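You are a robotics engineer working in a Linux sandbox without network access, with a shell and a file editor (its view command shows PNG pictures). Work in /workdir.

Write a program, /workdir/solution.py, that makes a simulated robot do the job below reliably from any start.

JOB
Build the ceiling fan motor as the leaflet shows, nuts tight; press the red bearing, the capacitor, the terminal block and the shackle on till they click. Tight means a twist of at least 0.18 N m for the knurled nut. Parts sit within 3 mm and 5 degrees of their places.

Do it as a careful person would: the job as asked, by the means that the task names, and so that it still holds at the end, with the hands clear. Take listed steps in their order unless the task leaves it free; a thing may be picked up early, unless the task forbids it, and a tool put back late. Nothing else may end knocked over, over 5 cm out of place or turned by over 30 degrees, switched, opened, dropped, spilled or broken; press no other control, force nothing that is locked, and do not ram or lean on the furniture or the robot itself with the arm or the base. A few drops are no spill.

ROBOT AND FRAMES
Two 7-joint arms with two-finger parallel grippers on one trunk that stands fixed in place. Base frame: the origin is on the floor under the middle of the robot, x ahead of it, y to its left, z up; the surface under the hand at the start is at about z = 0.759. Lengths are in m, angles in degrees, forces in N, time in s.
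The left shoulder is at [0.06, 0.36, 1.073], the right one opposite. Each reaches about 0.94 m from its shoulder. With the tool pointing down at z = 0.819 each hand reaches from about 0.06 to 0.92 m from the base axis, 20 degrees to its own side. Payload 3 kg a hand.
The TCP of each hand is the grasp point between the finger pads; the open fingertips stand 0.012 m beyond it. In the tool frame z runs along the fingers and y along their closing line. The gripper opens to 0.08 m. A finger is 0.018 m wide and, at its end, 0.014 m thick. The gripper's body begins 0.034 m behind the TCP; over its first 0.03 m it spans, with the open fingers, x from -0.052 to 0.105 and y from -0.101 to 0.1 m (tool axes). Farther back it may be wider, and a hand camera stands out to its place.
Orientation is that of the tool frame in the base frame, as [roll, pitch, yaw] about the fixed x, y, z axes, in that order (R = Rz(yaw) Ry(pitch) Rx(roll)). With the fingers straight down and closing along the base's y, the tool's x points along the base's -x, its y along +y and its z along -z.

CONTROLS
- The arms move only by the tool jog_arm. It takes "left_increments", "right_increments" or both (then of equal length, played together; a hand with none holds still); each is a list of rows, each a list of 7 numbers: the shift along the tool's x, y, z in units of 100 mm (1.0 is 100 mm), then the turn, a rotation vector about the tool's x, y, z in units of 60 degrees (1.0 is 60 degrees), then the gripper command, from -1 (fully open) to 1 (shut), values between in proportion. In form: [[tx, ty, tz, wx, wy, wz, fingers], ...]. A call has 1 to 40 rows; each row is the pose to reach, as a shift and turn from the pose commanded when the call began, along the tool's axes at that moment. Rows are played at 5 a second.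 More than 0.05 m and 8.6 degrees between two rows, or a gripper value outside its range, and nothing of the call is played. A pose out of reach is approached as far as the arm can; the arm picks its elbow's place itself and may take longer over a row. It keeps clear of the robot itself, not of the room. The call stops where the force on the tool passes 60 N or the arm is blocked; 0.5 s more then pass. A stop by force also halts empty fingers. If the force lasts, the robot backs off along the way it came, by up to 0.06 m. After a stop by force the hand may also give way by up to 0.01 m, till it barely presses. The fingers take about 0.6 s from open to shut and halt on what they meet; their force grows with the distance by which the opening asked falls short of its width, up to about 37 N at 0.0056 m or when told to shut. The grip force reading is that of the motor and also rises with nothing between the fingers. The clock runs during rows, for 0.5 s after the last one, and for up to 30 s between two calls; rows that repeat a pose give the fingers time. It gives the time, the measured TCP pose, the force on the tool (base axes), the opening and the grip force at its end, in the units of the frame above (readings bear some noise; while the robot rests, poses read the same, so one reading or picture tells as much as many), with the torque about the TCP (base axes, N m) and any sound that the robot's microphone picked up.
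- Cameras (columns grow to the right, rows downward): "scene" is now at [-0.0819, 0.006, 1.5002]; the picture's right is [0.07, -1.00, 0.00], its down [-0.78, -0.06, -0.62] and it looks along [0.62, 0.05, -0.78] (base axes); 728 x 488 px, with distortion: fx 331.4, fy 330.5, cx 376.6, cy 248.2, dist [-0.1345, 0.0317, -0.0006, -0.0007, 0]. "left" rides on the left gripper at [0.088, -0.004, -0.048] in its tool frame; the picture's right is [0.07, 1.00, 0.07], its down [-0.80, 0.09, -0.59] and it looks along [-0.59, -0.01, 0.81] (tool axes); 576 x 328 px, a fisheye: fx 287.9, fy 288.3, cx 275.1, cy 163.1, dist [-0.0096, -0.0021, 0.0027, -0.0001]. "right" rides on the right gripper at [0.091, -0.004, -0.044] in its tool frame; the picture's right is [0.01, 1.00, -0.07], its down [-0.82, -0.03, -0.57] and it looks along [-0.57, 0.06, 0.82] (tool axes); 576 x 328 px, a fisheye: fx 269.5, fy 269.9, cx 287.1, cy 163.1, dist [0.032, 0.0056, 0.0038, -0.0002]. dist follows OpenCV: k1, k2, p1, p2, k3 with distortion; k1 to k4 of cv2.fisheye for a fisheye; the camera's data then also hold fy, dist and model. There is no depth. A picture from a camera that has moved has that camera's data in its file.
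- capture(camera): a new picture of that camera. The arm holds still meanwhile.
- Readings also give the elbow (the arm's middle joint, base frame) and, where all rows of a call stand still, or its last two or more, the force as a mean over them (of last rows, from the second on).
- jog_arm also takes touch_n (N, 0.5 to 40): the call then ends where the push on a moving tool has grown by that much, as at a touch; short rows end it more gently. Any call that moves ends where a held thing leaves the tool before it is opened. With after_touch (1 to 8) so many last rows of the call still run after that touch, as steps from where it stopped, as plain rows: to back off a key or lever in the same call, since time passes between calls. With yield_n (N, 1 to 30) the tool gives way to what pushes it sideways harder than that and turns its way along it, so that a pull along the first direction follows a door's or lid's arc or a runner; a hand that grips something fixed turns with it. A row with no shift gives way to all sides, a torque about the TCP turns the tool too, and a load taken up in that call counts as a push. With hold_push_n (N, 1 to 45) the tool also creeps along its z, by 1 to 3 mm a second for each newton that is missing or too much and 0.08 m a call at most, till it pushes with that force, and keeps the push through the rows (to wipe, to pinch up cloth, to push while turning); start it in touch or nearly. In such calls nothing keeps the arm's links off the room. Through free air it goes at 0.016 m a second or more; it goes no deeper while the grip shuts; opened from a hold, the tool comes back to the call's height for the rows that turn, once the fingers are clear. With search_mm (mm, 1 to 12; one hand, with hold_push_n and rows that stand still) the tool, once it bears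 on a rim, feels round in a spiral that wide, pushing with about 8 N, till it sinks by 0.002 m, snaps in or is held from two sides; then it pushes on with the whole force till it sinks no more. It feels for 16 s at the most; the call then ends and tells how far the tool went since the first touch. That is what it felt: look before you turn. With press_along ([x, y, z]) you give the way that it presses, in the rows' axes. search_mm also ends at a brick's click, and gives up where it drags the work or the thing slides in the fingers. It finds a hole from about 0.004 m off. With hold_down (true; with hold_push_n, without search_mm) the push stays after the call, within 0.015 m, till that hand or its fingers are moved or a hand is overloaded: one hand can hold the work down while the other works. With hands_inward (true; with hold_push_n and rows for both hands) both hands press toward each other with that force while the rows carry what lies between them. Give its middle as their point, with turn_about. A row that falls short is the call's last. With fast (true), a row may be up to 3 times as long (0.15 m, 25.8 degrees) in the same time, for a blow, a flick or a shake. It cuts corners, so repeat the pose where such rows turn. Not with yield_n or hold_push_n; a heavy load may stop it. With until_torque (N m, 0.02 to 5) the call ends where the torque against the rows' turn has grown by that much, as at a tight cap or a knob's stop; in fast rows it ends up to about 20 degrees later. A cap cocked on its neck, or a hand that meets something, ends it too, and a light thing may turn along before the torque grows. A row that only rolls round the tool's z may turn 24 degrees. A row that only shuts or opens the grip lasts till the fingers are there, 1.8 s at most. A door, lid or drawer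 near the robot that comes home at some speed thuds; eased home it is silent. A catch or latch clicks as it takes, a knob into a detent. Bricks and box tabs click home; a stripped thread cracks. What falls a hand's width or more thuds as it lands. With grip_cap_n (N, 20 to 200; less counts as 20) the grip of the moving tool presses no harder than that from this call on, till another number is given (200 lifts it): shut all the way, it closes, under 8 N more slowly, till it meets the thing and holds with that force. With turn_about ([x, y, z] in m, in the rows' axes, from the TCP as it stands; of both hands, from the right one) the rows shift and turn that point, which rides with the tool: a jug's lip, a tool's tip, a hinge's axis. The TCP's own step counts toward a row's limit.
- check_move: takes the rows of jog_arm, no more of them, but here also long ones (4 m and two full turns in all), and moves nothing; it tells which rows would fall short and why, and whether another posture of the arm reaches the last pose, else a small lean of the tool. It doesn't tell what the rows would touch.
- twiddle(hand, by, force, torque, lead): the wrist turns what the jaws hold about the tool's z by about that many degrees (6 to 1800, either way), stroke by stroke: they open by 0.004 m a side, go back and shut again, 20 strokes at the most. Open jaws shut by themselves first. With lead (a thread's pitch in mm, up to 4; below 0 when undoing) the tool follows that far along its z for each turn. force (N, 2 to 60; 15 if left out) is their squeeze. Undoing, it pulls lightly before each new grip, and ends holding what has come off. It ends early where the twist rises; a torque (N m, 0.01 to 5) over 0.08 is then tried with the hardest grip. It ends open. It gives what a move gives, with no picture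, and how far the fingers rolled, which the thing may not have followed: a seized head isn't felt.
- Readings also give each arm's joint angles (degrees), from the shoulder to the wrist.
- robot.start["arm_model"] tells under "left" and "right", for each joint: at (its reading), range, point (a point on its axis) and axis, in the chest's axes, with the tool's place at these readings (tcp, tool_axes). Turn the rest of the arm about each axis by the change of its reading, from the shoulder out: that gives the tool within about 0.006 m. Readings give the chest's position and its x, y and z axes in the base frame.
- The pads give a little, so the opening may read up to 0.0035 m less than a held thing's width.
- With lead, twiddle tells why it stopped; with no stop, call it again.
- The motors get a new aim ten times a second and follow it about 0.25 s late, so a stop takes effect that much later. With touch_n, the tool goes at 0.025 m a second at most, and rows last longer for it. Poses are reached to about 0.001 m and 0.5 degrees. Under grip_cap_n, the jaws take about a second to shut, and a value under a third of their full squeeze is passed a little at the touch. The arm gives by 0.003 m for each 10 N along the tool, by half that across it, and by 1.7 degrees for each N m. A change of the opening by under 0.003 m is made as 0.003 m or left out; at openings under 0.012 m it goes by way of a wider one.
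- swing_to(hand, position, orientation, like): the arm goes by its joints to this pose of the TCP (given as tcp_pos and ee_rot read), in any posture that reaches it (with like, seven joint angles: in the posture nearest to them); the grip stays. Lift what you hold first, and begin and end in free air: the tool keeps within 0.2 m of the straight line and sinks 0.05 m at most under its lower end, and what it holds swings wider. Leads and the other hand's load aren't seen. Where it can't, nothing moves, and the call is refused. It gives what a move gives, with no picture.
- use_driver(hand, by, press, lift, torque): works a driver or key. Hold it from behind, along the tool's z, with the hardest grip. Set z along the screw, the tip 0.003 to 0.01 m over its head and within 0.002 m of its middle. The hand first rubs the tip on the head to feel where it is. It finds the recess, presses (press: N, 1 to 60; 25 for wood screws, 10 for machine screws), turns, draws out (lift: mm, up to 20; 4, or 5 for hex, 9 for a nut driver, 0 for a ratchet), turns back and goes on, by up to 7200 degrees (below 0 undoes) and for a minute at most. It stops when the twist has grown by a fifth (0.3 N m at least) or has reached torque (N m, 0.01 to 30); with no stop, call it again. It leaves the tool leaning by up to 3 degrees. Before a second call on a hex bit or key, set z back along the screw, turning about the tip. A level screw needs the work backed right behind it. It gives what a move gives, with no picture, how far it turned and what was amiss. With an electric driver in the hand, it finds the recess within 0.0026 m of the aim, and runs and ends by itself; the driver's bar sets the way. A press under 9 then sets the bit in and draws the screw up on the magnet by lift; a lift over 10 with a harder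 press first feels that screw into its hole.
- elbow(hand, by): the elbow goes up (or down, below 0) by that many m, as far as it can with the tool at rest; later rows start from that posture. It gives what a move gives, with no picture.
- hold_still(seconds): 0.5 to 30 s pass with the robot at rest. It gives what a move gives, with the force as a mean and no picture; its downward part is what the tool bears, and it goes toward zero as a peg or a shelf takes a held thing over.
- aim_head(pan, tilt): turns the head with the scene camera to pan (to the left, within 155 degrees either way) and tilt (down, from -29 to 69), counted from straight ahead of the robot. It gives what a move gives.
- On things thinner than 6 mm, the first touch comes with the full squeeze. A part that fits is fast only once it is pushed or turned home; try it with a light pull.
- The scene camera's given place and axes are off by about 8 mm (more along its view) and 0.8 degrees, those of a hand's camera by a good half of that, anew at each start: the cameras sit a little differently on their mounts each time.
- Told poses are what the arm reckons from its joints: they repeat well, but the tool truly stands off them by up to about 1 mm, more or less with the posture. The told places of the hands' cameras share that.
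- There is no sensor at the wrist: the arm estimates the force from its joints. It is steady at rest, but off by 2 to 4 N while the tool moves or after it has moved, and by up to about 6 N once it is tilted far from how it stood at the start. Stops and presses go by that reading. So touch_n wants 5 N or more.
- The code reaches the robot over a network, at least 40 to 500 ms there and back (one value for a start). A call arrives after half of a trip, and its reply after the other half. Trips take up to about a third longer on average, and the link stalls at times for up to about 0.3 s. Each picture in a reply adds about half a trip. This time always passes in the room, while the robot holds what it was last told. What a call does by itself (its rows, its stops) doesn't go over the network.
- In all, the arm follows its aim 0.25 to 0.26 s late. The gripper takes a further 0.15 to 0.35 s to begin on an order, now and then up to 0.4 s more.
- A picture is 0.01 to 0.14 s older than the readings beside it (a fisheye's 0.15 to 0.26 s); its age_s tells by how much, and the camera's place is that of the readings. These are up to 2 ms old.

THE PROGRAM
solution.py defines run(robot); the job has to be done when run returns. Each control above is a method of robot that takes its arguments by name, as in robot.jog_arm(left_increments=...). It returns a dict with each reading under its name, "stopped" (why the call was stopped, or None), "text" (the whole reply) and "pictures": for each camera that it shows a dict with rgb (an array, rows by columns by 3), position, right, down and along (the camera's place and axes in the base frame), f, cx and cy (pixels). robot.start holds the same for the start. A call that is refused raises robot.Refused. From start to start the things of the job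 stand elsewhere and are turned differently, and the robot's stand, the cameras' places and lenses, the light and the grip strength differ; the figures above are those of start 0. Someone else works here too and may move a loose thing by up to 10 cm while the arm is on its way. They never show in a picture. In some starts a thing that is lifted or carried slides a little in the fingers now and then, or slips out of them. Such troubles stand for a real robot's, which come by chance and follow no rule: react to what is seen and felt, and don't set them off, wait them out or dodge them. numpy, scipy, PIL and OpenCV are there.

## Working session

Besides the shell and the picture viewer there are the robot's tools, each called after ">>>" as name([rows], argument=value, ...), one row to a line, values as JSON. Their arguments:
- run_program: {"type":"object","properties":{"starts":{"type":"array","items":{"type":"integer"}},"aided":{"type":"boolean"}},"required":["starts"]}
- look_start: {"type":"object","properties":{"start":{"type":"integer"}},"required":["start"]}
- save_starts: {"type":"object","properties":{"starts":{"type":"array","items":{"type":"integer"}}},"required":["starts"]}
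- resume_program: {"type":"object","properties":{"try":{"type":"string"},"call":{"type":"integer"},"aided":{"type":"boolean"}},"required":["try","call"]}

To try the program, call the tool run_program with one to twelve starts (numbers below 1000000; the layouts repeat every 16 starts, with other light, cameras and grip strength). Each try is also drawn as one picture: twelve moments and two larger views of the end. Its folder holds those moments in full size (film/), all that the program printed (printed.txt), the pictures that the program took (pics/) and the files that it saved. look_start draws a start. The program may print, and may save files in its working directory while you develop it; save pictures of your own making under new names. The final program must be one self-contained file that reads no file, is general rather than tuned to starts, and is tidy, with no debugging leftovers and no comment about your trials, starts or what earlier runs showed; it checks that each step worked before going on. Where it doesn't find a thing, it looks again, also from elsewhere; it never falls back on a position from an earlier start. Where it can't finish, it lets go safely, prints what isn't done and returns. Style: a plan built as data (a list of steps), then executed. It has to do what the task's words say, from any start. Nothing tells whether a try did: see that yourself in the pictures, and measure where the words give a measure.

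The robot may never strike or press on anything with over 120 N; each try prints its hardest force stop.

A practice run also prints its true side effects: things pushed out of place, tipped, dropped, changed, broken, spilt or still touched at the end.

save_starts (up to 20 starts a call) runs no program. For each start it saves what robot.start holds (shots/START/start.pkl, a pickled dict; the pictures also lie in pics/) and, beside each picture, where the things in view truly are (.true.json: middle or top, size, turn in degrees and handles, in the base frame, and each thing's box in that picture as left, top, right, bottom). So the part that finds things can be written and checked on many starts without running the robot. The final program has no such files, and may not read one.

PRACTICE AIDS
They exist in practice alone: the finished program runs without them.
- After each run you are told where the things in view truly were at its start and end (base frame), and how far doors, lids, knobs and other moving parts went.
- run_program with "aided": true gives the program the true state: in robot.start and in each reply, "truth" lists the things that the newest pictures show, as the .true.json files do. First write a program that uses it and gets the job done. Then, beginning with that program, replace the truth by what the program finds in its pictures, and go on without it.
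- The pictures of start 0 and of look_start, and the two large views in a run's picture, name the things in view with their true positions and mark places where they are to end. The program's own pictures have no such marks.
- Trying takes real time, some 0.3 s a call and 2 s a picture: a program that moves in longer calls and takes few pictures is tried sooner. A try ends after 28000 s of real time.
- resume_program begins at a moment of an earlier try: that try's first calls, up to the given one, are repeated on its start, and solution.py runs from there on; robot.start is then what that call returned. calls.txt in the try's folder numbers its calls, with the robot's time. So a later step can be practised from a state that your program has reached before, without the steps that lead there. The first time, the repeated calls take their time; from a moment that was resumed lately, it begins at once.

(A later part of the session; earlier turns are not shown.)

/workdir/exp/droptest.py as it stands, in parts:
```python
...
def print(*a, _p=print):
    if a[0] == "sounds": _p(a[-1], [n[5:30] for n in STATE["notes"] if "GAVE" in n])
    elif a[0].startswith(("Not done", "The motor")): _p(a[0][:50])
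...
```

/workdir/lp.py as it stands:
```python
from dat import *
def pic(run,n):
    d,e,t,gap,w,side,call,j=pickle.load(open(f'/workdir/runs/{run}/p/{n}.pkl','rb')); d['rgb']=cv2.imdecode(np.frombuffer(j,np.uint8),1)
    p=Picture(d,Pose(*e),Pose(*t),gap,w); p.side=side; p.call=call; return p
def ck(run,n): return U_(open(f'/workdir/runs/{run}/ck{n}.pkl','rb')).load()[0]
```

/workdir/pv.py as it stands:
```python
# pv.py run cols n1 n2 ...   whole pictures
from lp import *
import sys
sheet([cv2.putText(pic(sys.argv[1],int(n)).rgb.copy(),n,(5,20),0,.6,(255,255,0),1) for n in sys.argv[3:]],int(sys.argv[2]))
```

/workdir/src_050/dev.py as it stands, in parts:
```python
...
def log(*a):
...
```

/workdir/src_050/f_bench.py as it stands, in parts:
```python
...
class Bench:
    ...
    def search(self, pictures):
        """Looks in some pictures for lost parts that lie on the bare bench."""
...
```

```bash
cd /workdir; cat > t87.py <<'E'
import glob,re,collections
rows=[]
for r in sorted(glob.glob('runs/04[589]_*')+glob.glob('runs/05*')):
    cur=None
    for l in open(r+'/log.txt'):
        m=re.search(r'plan washer (\w+) cost ([\d.]+) pitch ([\d.]+) open ([\d.]+) yaws (\S+) (\S+) tilts (\S+) (\S+)',l)
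        if m: cur=dict(r=r[5:8]+r[-3:],side=m[1][0],cost=float(m[2]),pitch=float(m[3]),yaw=float(m[5]),end=float(m[6]),n=0,g=False,f=0,gap=0); rows.append(cur); continue
        if not cur or 'out' in cur: continue
        if ' shut ' in l: cur['g']=True
        if 'gripped' in l: cur['f']=float(l.split()[-1]); cur['gap']=float(l.split()[5])
        if '   at (' in l: cur['n']+=1
        if 'TROUBLE' in l: cur['out']=re.sub(r'.*washer (\d) ',r'\1 ',l.split('[')[0]).replace('arm did not get through (stopped in ','')[:44]
        elif '==== done' in l: cur['out']='ok'; cur['k']=l.split('washer ')[1][0]
        elif 'examine' in l: cur['out']='moved'
c=collections.defaultdict(list)
for x in rows: c[(x['pitch'] if x['pitch']<31 else 99,x['g'])].append(x)
for k in sorted(c): print(k,len(c[k]),'bad',sum(x.get('out') not in('ok','moved') for x in c[k]),'slow',sum(x['n']>3 for x in c[k]))
for x in rows:
    if x.get('out') not in('ok','moved'): print(x['r'],x['side'],x['cost'],x['pitch'],x['yaw'],x['g'],x['f'],x['gap'],x.get('out'))
for v in ('045','048','049','050'): print(v,[round(x['cost']) for x in rows if x['r'][:3]==v and not x['g']])
E
python t87.py; python pv.py 050_start93 3 80 89 91 93 104 105
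```

```text
(0.0, False) 65 bad 3 slow 4
(0.0, True) 7 bad 1 slow 1
(4.0, False) 9 bad 0 slow 1
(7.0, False) 3 bad 0 slow 0
(8.0, False) 10 bad 1 slow 2
(8.94, False) 9 bad 0 slow 0
(9.5, False) 15 bad 2 slow 0
(10.62, False) 3 bad 1 slow 1
(12.4, False) 22 bad 5 slow 5
(15.0, False) 37 bad 3 slow 8
(15.0, True) 1 bad 0 slow 0
(15.51, False) 13 bad 0 slow 0
(16.52, False) 1 bad 0 slow 1
(23.63, False) 1 bad 1 slow 0
(23.7, False) 1 bad 1 slow 0
(24.95, True) 1 bad 0 slow 0
(30.24, False) 1 bad 1 slow 0
(99, True) 1 bad 0 slow 0
045t57 l 39.04 12.4 -4.55 False 34.2 16.3 4 the left row 13 (left hand): the held thin
045t61 l 25.81 8.0 -347.56 False 56.9 15.8 1 the left row 10 (left hand): the held thin
048t69 l 13.65 15.0 -10.13 False 45.6 15.8 2 the washer slipped out 
048t69 l 70.85 15.0 -90.13 False 0 0 2 the washer has moved 
048t69 r 36.69 10.62 -11.11 False 45.7 16.2 4 the right row 15 (right hand): the held th
048t69 l 43.04 0.0 -82.15 True 16.5 17.2 4 the left row 21 (left hand): the held thin
048t75 l 46.05 12.4 -6.77 False 48.1 15.1 1 the washer did not go in 
048t77 l 18.3 0.0 -57.11 False 42.3 29.8 1 the fingers missed the washer 
048t77 l 20.6 0.0 -317.11 False 42.0 15.6 1 the washer did not go in 
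048t77 l 14.84 0.0 -67.11 False 41.8 16.1 3 the washer did not go in 
050t70 l 34.69 12.4 -356.11 False 33.3 7.0 1 the fingers missed the washer 
050t70 l 48.6 30.24 -51.17 False 0 0 1 the washer seems to have moved 
050t70 l 43.54 23.63 -52.32 False 0 0 None
050t70 l 29.45 9.5 -354.78 False 33.3 15.8 1 the washer slipped out 
050t70 l 50.07 23.7 -51.95 False 0 0 1 the washer seems to have moved 
050t89 l 36.99 12.4 -16.99 False 32.0 13.9 4 the fingers missed the washer 
050t90 l 28.54 12.4 -5.33 False 66.0 15.9 4 the left row 9 (left hand): the held thing
050t94 l 9.46 15.0 -353.75 False 48.9 16.3 4 the washer has shifted in the fingers 
050t96 l 24.99 9.5 -5.43 False 63.5 7.4 2 the fingers missed the washer 
045 [36, 25, 10, 8, 15, 35, 42, 11, 21, 13, 29, 39, 10, 4, 36, 33, 46, 31, 18, 18, 26, 27, 10, 33, 9, 18, 8, 16, 18, 11, 25, 32, 15, 20, 16, 11, 8, 13, 24, 28, 7]
048 [30, 14, 28, 16, 12, 6, 43, 48, 19, 14, 71, 27, 37, 35, 29, 9, 10, 37, 26, 10, 8, 15, 35, 42, 11, 20, 11, 26, 37, 14, 6, 46, 33, 46, 42, 11, 38, 13, 12, 15, 19, 6, 18, 21, 22, 2, 15, 16, 32, 9, 33, 9]
049 [25, 29, 5, 10, 19, 11, 26, 37, 16, 7, 14, 21, 12, 25, 36, 16, 24, 24, 20, 25, 19, 16, 11, 8, 13, 24, 28, 7, 13, 6, 32, 31, 26, 14, 28, 37, 35, 29, 5, 10, 40, 25, 10, 8, 34, 7, 42, 11]
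050 [35, 49, 44, 29, 29, 50, 3, 10, 20, 11, 26, 37, 20, 11, 29, 37, 43, 15, 6, 46, 29, 41, 10, 21, 34, 12, 20, 8, 19, 41, 27, 10, 34, 9, 15, 16, 8, 19, 16, 14, 25, 28, 14, 26, 16, 20, 4, 14, 16]
```

View /workdir/v/a.png

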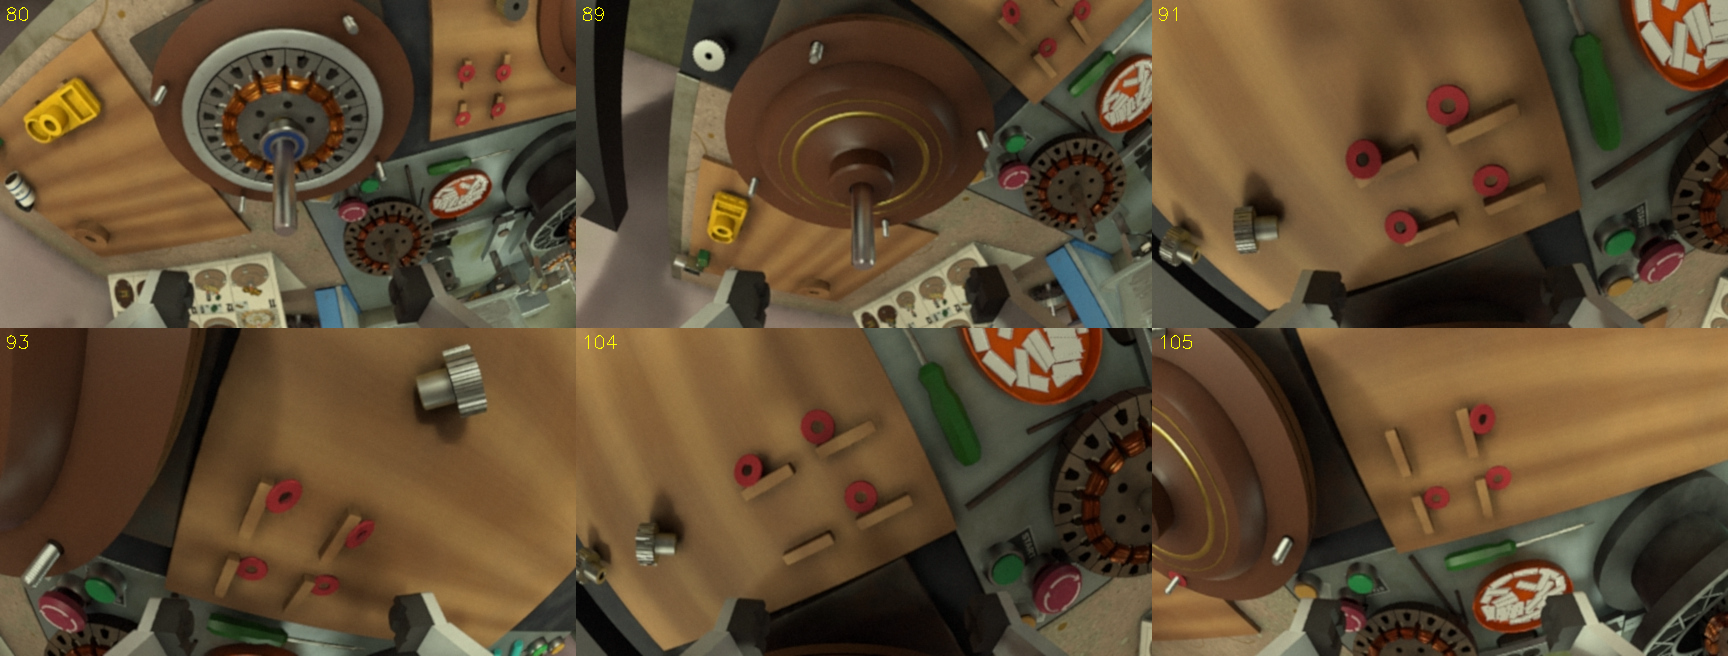

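```bash
cd /workdir; python pv.py 050_start93 3 81 82 83 84 85 86
```

```text
(no output)
```

View /workdir/v/a.png

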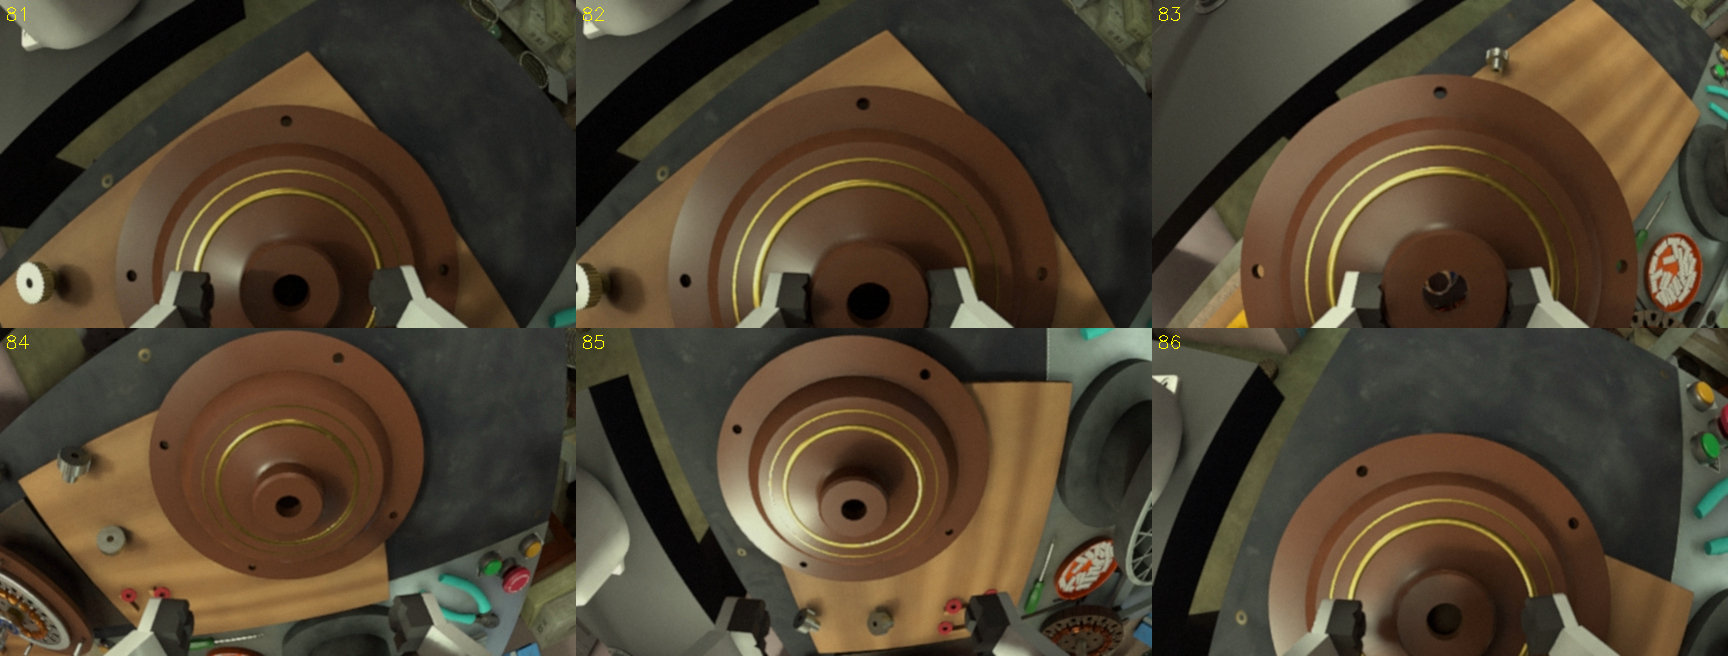

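```bash
cd /workdir; ls; wc -l src/*.py; cat src/a_head.py src/b_parts.py src/e_arm.py
```

```text
all.py
build.sh
cal0.py
cs.sh
d.sh
dat.py
data
dims.py
dr.sh
e.py
e1.py
e2.py
e3.py
e4.py
e5.py
ed.py
exp
f.sh
final.py
final_041.py
final_048.py
geo.py
gu.sh
items.pkl
lg.sh
lib.py
lp.py
mc.sh
meas0.py
mont.py
o1.txt
o2.txt
pics
prep.py
pv.py
runs
sec.sh
shots
solution.py
src
src_041
src_043
src_045
src_048
src_050
start0
t1.py
t10.py
t11.py
t12.py
t13.py
t14.py
t2.py
t20.py
t21.py
t22.py
t23.py
t24.py
t25.py
t26.py
t27.py
t3.py
t30.py
t31.py
t32.py
t33.py
t34.py
t35.py
t36.py
t37.py
t4.py
t40.py
t41.py
t42.py
t43.py
t44.py
t45.py
t46.py
t47.py
t48.py
t49.py
t5.py
t50.py
t51.py
t52.py
t53.py
t54.py
t55.py
t56.py
t57.py
t58.py
t59.py
t6.py
t60.py
t61.py
t62.py
t63.py
t64.py
t65.py
t66.py
t67.py
t68.py
t69.py
t7.py
t70.py
t71.py
t72.py
t73.py
t74.py
t75.py
t76.py
t77.py
t78.py
t79.py
t8.py
t80.py
t81.py
t82.py
t83.py
t84.py
t85.py
t86.py
t87.py
t9.py
v
v0.pkl
v1.pkl
v2.pkl
w.sh
wb.py
x.sh
zoom.py
   118 src/a_head.py
   229 src/b_model.py
    60 src/b_parts.py
    26 src/base0.py
   187 src/c_picture.py
   102 src/d_vision.py
   124 src/d_wide.py
    85 src/dev.py
   203 src/e_arm.py
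   302 src/f_bench.py
   220 src/g_grasp.py
   241 src/h_shop.py
   177 src/i_hold.py
   346 src/j_steps.py
    64 src/m_plan.py
    33 src/survey.py
  2517 total
"""Builds the ceiling fan motor in the order of its leaflet.

Both hand cameras are calibrated on the spot. Every part is then found by fitting a
small solid model of it to the pictures, taken with a grasp that clears its neighbours,
stood upright if need be, put in its place by sight and touch, and checked there.

Lengths are in metres and angles in degrees. The bench frame has its origin in the
middle of the lower housing's flange, x pointing away from the robot and z up.
"""
import copy
import itertools
from dataclasses import dataclass, field, replace
from functools import cached_property, lru_cache

import cv2
import numpy as np
from scipy.ndimage import grey_dilation, maximum_filter
from scipy.optimize import least_squares
from scipy.spatial import KDTree
from scipy.spatial.transform import Rotation

MM = 1e-3
X, Y, Z = np.eye(3)


class Trouble(Exception):
    """An action did not work; its step may be tried again."""


# ------------------------------------------------------------------------- geometry

def unit(v):
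    return v / (np.linalg.norm(v, axis=-1, keepdims=True) + 1e-15)


def turn(axis, degrees):
    """Matrix of a turn about a unit axis."""
    return cv2.Rodrigues(np.asarray(axis, float) * np.radians(degrees))[0]


def turn_vector(rot):
    """Axis times angle of a rotation matrix."""
    return Rotation.from_matrix(rot).as_rotvec(degrees=True)


def angle_between(a, b):
    return np.degrees(np.arctan2(np.linalg.norm(np.cross(a, b)), np.dot(a, b)))


def turn_onto(a, b):
    """The shortest turn that takes direction a to direction b."""
    return turn(unit(np.cross(a, b + 1e-6 * np.array([1, 2, 3]))), angle_between(a, b))


def wrap(angle, period=360.0):
    return (angle + period / 2) % period - period / 2


def heading(v):
    return np.degrees(np.arctan2(v[1], v[0]))


def spokes(count):
    """Unit vectors spread evenly round the z axis."""
    angles = 2 * np.pi * np.arange(count) / count
    return np.c_[np.cos(angles), np.sin(angles), np.zeros(count)]


class Pose:
    """A rigid transform."""

    def __init__(self, pos=(0, 0, 0), rot=None):
        self.pos = np.array(pos, float)
        self.rot = np.eye(3) if rot is None else np.array(rot, float)

    def __matmul__(self, other):
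        return Pose(self.apply(other.pos), self.rot @ other.rot)

    def inverse(self):
        return Pose(-self.pos @ self.rot, np.linalg.inv(self.rot))

    def apply(self, points):
        return np.asarray(points) @ self.rot.T + self.pos

    def local(self, points):
        return (np.asarray(points) - self.pos) @ self.rot

    def shifted(self, by):
        return Pose(self.pos + by, self.rot)

    def turned(self, rot, about=(0, 0, 0)):
        """Turned in the outer frame's axes, about a point given in its own."""
        return Pose(self.apply(about) - rot @ self.rot @ about, rot @ self.rot)

    def at_height(self, z):
        return self.shifted((z - self.pos[2]) * Z)

    def offset(self, other):
        """The distance and the angle to another pose."""
        cosine = ((self.rot * other.rot).sum() - 1) / 2
        return np.linalg.norm(self.pos - other.pos), np.degrees(np.arccos(min(1.0, max(-1.0, cosine))))

    def near(self, other, distance, angle):
        return bool(np.all(np.less_equal(self.offset(other), (distance, angle))))

    @property
    def axis(self):
        return self.rot[:, 2]

    @property
    def tilt(self):
        return angle_between(self.axis, Z)

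    @property
    def yaw(self):
        return heading(self.rot[:, 0])


# ------------------------------------------------------------------------- the parts

HUB_RIM = -18.3  # where fingertips meet the rim of the housing's hub
STUD_CIRCLE = 92.0
STUDS = [STUD_CIRCLE * np.array([x, y]) / np.sqrt(2) for x, y in ((1, -1), (-1, 1), (1, 1), (-1, -1))]


def bearing(colour):
    seals = [disc(14.35, z, colour, bore=10.3) for z in (0, 10)]
    return Shape(f"{colour} bearing", [tube(17.5, 0, 10, bore=7.4), *seals], flips=True, sides=(X,), least=0.33)


HOUSING = Shape("lower housing", period=90, least=0.2, solids=[
    tube(103, -7, 0, "brown", bore=76.5), tube(80, -28, -7, bore=59, sharp=False), disc(59, -7),
    tube(80, -30, -28, sharp=False), tube(23.75, -28, -19.5, "grey", bore=18.1),
    *(tube(3, 0, 24.5, at=stud) for stud in STUDS)])
RED_BEARING, BLUE_BEARING = bearing("red"), bearing("blue")
ROTOR = Shape("rotor ring", [tube(76, 0, 16, bore=64.5), disc(76, 16, "grey", bore=64.5, sharp=False)], flips=True)
STATOR = Shape("stator", least=0.16, sides=(turn(Y, 17) @ Z,), solids=[
    tube(63, 17, 30.5), tube(46, 30.5, 34, "copper", bore=34.5), disc(33, 30.5, "grey", bore=12, sharp=False),
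    tube(7, 0, 117.5), tube(5.7, 117.5, 119.5)])
SPACER = Shape("brass spacer", [tube(11.5, 0, 11, "yellow", bore=7.5)], flips=True, sides=(X,))
COVER = Shape("upper cover", period=90, solids=[
    tube(103, 0, 5.8, "brown", bore=76), disc(79, 5.8), disc(48, 20, "yellow", bore=47.5, sharp=False),
    *(tube(79 - rise, 5.8, 9 + rise, bore=8.3, sharp=False) for rise in (0, 3, 6, 9)),
    tube(23, 22, 36.5, "brown", bore=8.3), tube(21.3, 18, 38, bore=8.3, sharp=False), disc(8.3, 38),
    *(disc(3.6, 5.8, at=stud) for stud in STUDS)])
WASHER = Shape("washer", [tube(9, 0, 2, "red", bore=3.5)], flips=True, least=0.23)
NUT = Shape("nut", sides=(X, -Z, turn(Y, 62) @ Z), shiny=True, solids=[
    tube(6.6, 0, 11.3, "grey"), tube(12.6, 11.3, 23, "grey"), *(disc(3, z, "black") for z in (0, 23))])
COLLAR = Shape("collar", [tube(16, 0, 14, "black", bore=7.5)], flips=True, sides=(X,))
CARRIER = Shape("carrier", period=360, solids=[
    box((-53.7, 53.7), (-21, 21), (0, 4), "yellow"), tube(13.3, 4, 20.8, "yellow", bore=7.4),
    tube(17, 4, 10.2, "yellow", bore=14.1, at=(35.5, 0)),
    box((-49.8, -47), (-19.5, 19.5), (4, 10)), box((-27.8, -25), (-19.5, 19.5), (4, 10)),
    box((-47, -27.8), (-19.5, -16.5), (4, 10)), box((-47, -27.8), (16.5, 19.5), (4, 10))])
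BLOCK = Shape("terminal block", period=180, sides=(X, Y, -Z), solids=[
    box((-8.8, 8.8), (-15.7, 15.7), (0, 17.7), "green"),
    *(disc(2.8, 17.7, "brass", at=(x, y), sharp=False) for x in (-4.5, 4.5) for y in (-10, 0, 10))])
CAPACITOR = Shape("capacitor", least=0.23, sides=(X, -Z), solids=[
    tube(13.5, 1.7, 48, "white"), *(tube(13.5, z, z + 3.2, "blue", paint=True) for z in (14.7, 36.9)),
    tube(12, 0, 1.7, "white", sharp=False), disc(11.6, 48, "black")])
SHACKLE = Shape("shackle", period=180, sides=(Y, X, -Z), solids=[
    tube(12, 0, 20), box((-14.5, 14.5), (-12.5, 12.5), (20, 22.5)),
    box((-14.5, -12.5), (-12.5, 12.5), (22.5, 54)), box((12.5, 14.5), (-12.5, 12.5), (22.5, 54)),
    roller(8, -8, 8, 42, "black"), roller(12, -12, -8, 42, "black"), roller(12, 8, 12, 42, "black")])

# The room taken by what some parts lie on at first, below their origins and in the bench's axes.
PROPS = {WASHER: Shape("stick", [box((-15, 15), (-6, 6), (-8, -0.5))]),
         CARRIER: Shape("sticks", [box((-25, 25), (22 * side, 32 * side), (-8, -0.5)) for side in (-1, 1)]),
         STATOR: Shape("stator stand", [tube(26, 0, 17, bore=9)])}


def finger_solids(gap):
    """Both fingers at an opening, in the tool frame."""
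    inner = gap / 2 / MM
    links = (((-9, 9), (0, 14), (-6, 12)), ((-10, 10), (7, 20), (-15, -6)), ((-11, 11), (9, 26), (-34, -15)))
    return [box(xs, side * (inner + np.array(ys)), zs) for side in (-1, 1) for xs, ys, zs in links]


# ------------------------------------------------------------------------- arms

DOWN = np.diag([-1.0, 1.0, -1.0])  # fingers down, the camera on the robot's side
WIDEST = 80 * MM
FINGERTIP = 12 * MM  # beyond the TCP
HALF_PAD = 9 * MM
HAND = [box((-18, 18), (-100, 100), (-40, -32.5)), box((-22, 26), (-103, 103), (-110, -40)),
        box((-54, -22), (-19, 19), (-83, -42)), tube(52, -270, -108)]


class Kinematics:
    """Forward and inverse kinematics of one arm, with its elbow kept upright."""
    FOLDED = 0.228  # the wrist stays this far from the plumb line of the shoulder

    def __init__(self, model, chest):
        self.rest = np.array(model["at"])
        self.limits = np.array(model["range"])
        self.points = chest.apply(model["point"])
        self.axes = unit(np.array(model["axis"]) @ chest.rot.T)
        self.tool = chest @ Pose(model["tcp"], Rotation.from_matrix(np.transpose(model["tool_axes"])).as_matrix())
        self.shoulder = self.points[0]

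    def forward(self, angles):
        """The tool's pose, and a point and the direction of each joint's axis."""
        moved, points, axes = Pose(), [], []
        for point, axis, change in zip(self.points, self.axes, angles - self.rest):
            points.append(moved.apply(point))
            axes.append(moved.rot @ axis)
            rot = turn(axis, change)
            moved = moved @ Pose(point - rot @ point, rot)
        return moved @ self.tool, np.array(points), np.array(axes)

    def sweep(self, first, last):
        """The tool's poses on the way from one set of joint angles to another."""
        count = int(np.abs((last - first) * (4, 4, 4, 4, 2, 2, 1)).max() / 4) + 3
        return [self.forward(angles)[0] for angles in np.linspace(first, last, count)]

    def guess(self, goal):
        """Joint angles with the arm toward a pose and the tool turned as in it."""
        sense = np.sign(self.axes[0, 2])  # the two arms mirror each other
        angles = np.array([sense * heading(goal.pos - 0.2 * goal.axis - self.shoulder), 0, 0, 125, 0, 55, 0])
        axes = self.forward(angles)[2]
        angles[4] = turn_vector(turn_onto(axes[5], unit(np.cross(sense * axes[4], goal.axis)))) @ axes[4]
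        angles[5] = angle_between(sense * axes[4], goal.axis)
        tool, _, axes = self.forward(angles)
        angles[6] = turn_vector(goal.rot @ tool.rot.T) @ axes[6]
        return angles

    def solve(self, goal, margin=10):
        """Joint angles for a tool pose, or None where it cannot be reached with ease."""
        angles, free = self.guess(goal), [0, 1, 3, 4, 5, 6]
        for _ in range(30):
            tool, points, axes = self.forward(angles)
            error = np.r_[goal.pos - tool.pos, 0.2 * cv2.Rodrigues(goal.rot @ tool.rot.T)[0].ravel()]
            if np.linalg.norm(error) < 0.3 * MM:
                angles[6] = self.limits[6].mean() + wrap(angles[6] - self.limits[6].mean())
                room = np.delete(np.minimum(angles - self.limits[:, 0], self.limits[:, 1] - angles), 3)
                unfolded = np.linalg.norm((points[4] - self.shoulder)[:2]) - self.FOLDED
                easy = min(*room, angles[3] - 40, angles[5] - 5, unfolded / MM + 8) > margin
                return angles if easy else None
            jacobian = np.c_[np.cross(axes, tool.pos - points), 0.2 * axes][free].T
            step = np.degrees(np.linalg.solve(jacobian.T @ jacobian + 1e-5 * np.eye(6), jacobian.T @ error))
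            angles[free] += step * min(1, 20 / np.abs(step).max())
        return None


class Arm:
    """One arm with its gripper and hand camera."""

    def __init__(self, robot, side):
        start = robot.start
        self.robot, self.side, self.rows_name = robot, side, f"{side}_increments"
        self.inward = 1 if side == "right" else -1
        chest = Pose(start["chest position"], np.transpose(start["chest axes"]))
        self.kinematics = Kinematics(start["arm_model"][side], chest)
        self.mount_error, self.white, self.heard = Pose(), np.ones(3), ""
        self._read(start)
        self.aim, self.opening = self.pose, WIDEST
        self.told_mount = self.pose.inverse() @ self.look().told
        camera = box((-14, 14), (-14, 14), (-31, -3)).moved(self.told_mount)
        self.body = np.vstack([solid.surface(6 * MM) for solid in (*HAND, camera)])

    def _read(self, reply):
        def reading(name):
            return np.array(reply[f"{self.side}_{name}"], float)

        self.pose = Pose(reading("tcp_pos"), Rotation.from_euler("xyz", reading("ee_rot"), degrees=True).as_matrix())
        self.force, self.torque = reading("force"), reading("wrist_torque")
        self.gap, self.squeeze, self.angles = float(reading("finger_gap")), float(reading("grip_force")), reading("joint angles")
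        self.stopped = reply["stopped"]
        self.heard += " ".join(line for line in reply["text"].splitlines() if "heard" in line)
        self.reply = reply  # DEV
        log_reply(self)  # DEV

    @property
    def mount(self):
        """The camera's pose in the tool frame."""
        return self.told_mount @ self.mount_error

    def outline(self, gap):
        """Points all over the hand at an opening, in the tool frame."""
        return np.vstack([finger_points(gap), self.body])

    def strain(self, tool):
        """A cost that grows as a tool pose departs from the arm's easiest."""
        out = tool.pos - self.kinematics.shoulder
        easiest = Pose(rot=turn(Z, heading(out) + 20 * self.inward) @ DOWN)
        return (tool.offset(easiest)[1] / 70) ** 2 + 40 * max(0.0, np.linalg.norm(out[:2]) - 0.5)

    def look(self):
        data = self.robot.capture(camera=self.side)["pictures"][self.side]
        picture = Picture(data, self.mount_error, self.pose, self.gap, self.white)
        log_picture(self, picture, data)  # DEV
        return picture

    def _rows(self, poses, openings):
        """As many of the poses as one call takes, as its rows."""
        rows = []
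        for pose, opening in zip(poses[:40], openings):
            step = self.aim.inverse() @ pose
            swing = turn_vector(step.rot)
            if np.linalg.norm(swing) > 170:
                break
            rows.append(np.r_[step.pos * 10, swing / 60, np.clip(1 - 2 * opening / WIDEST, -1, 1)].round(3).tolist())
        return rows

    def can_follow(self, poses):
        rows = self._rows(poses[::-1][::len(poses) // 20 + 1][::-1], itertools.repeat(self.opening))
        reply = self.robot.check_move(**{self.rows_name: rows})
        if "short" in reply["text"]: log("check_move", reply["text"])  # DEV
        return "short" not in reply["text"]

    def follow(self, poses, openings=None, **options):
        """Plays poses as rows, each with its opening if these are given; tells whether all were played."""
        openings = openings or [self.opening] * len(poses)
        while poses:
            rows = self._rows(poses, openings)
            self._read(self.robot.jog_arm(**{self.rows_name: rows}, **options))
            last, self.opening = np.array(rows[-1]), openings[len(rows) - 1]
            poses, openings = poses[len(rows):], openings[len(rows):]
            self.aim = self.aim @ Pose(last[:3] / 10, turn(last[3:6], 60))
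            if self.stopped or not self.aim.near(self.pose, 22 * MM, 4):
                self.aim = self.pose.shifted(-0.3 * MM * self.force[2] * Z * (self.force[2] > 5))
                return False
        return True

    def move(self, goal, stride=40 * MM, **options):
        """Goes straight to a pose."""
        return self.follow(line(self.aim, goal, stride) + [goal], **options)

    def settle(self, goal, within=0.35 * MM):
        """Goes to a pose in free air; since the arm ends a little differently each time, until it is that close."""
        self.move(goal, 10 * MM)
        for side in spokes(7)[3 * np.arange(7) % 7]:
            miss = self.pose.pos - goal.pos
            if np.linalg.norm(miss * (1, 1, 0.4)) < within:
                break
            self.aim = self.aim.shifted(0.5 * miss)
            self.follow([goal.shifted(1.5 * MM * side)] * 2 + [goal])

    def grip(self, opening):
        self.opening = opening
        self.follow([self.aim] * 2)

    def swing(self, goal, angles):
        """Goes to a pose by the joints, into the posture of those angles; tells whether it could."""
        euler = Rotation.from_matrix(goal.rot).as_euler("xyz", degrees=True)
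        try:
            self._read(self.robot.swing_to(hand=self.side, position=goal.pos.tolist(),
                                           orientation=euler.tolist(), like=angles.tolist()))
        except self.robot.Refused:
            log("NOTE", "swing refused", sys.exc_info()[1])  # DEV
            return False
        self.aim = self.pose
        if np.abs(self.angles - angles)[[1, 3, 4, 5, 6]].max() > 8 or not self.pose.near(goal, 2 * MM, 1): log("NOTE", "swing off", (self.angles - angles) * MM, self.pose.offset(goal))  # DEV
        if self.stopped:
            raise Trouble(f"the {self.side} arm was stopped ({self.stopped})")
        return True


@lru_cache(maxsize=64)
def finger_points(gap):
    return np.vstack([solid.surface(3 * MM) for solid in finger_solids(gap)])


def line(start, goal, stride, swing=7.5):
    """Evenly spaced poses from just after start to goal."""
    shift, spin = goal.pos - start.pos, turn_vector(goal.rot @ start.rot.T)
    count = int(max(1, np.ceil(np.linalg.norm(shift) / stride), np.ceil(np.linalg.norm(spin) / swing)))
    return [start.shifted(shift * k / count).turned(turn(spin, k / count)) for k in range(1, count + 1)]


def paced(path, stride):
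    """Rows along a chain of poses, about a stride apart, that begin and end gently."""
    fine = [pose for a, b in zip(path, path[1:]) for pose in line(a, b, stride / 8, 1.0)]
    rows = [path[0]]
    for k, (pose, following) in enumerate(zip(fine, fine[1:])):
        share = min(1.0, 0.3 + min(k, len(fine) - k) / 20)
        if not rows[-1].near(following, share * stride, share * 8):
            rows.append(pose)
    return rows[1:] + [path[-1]] * 2
```

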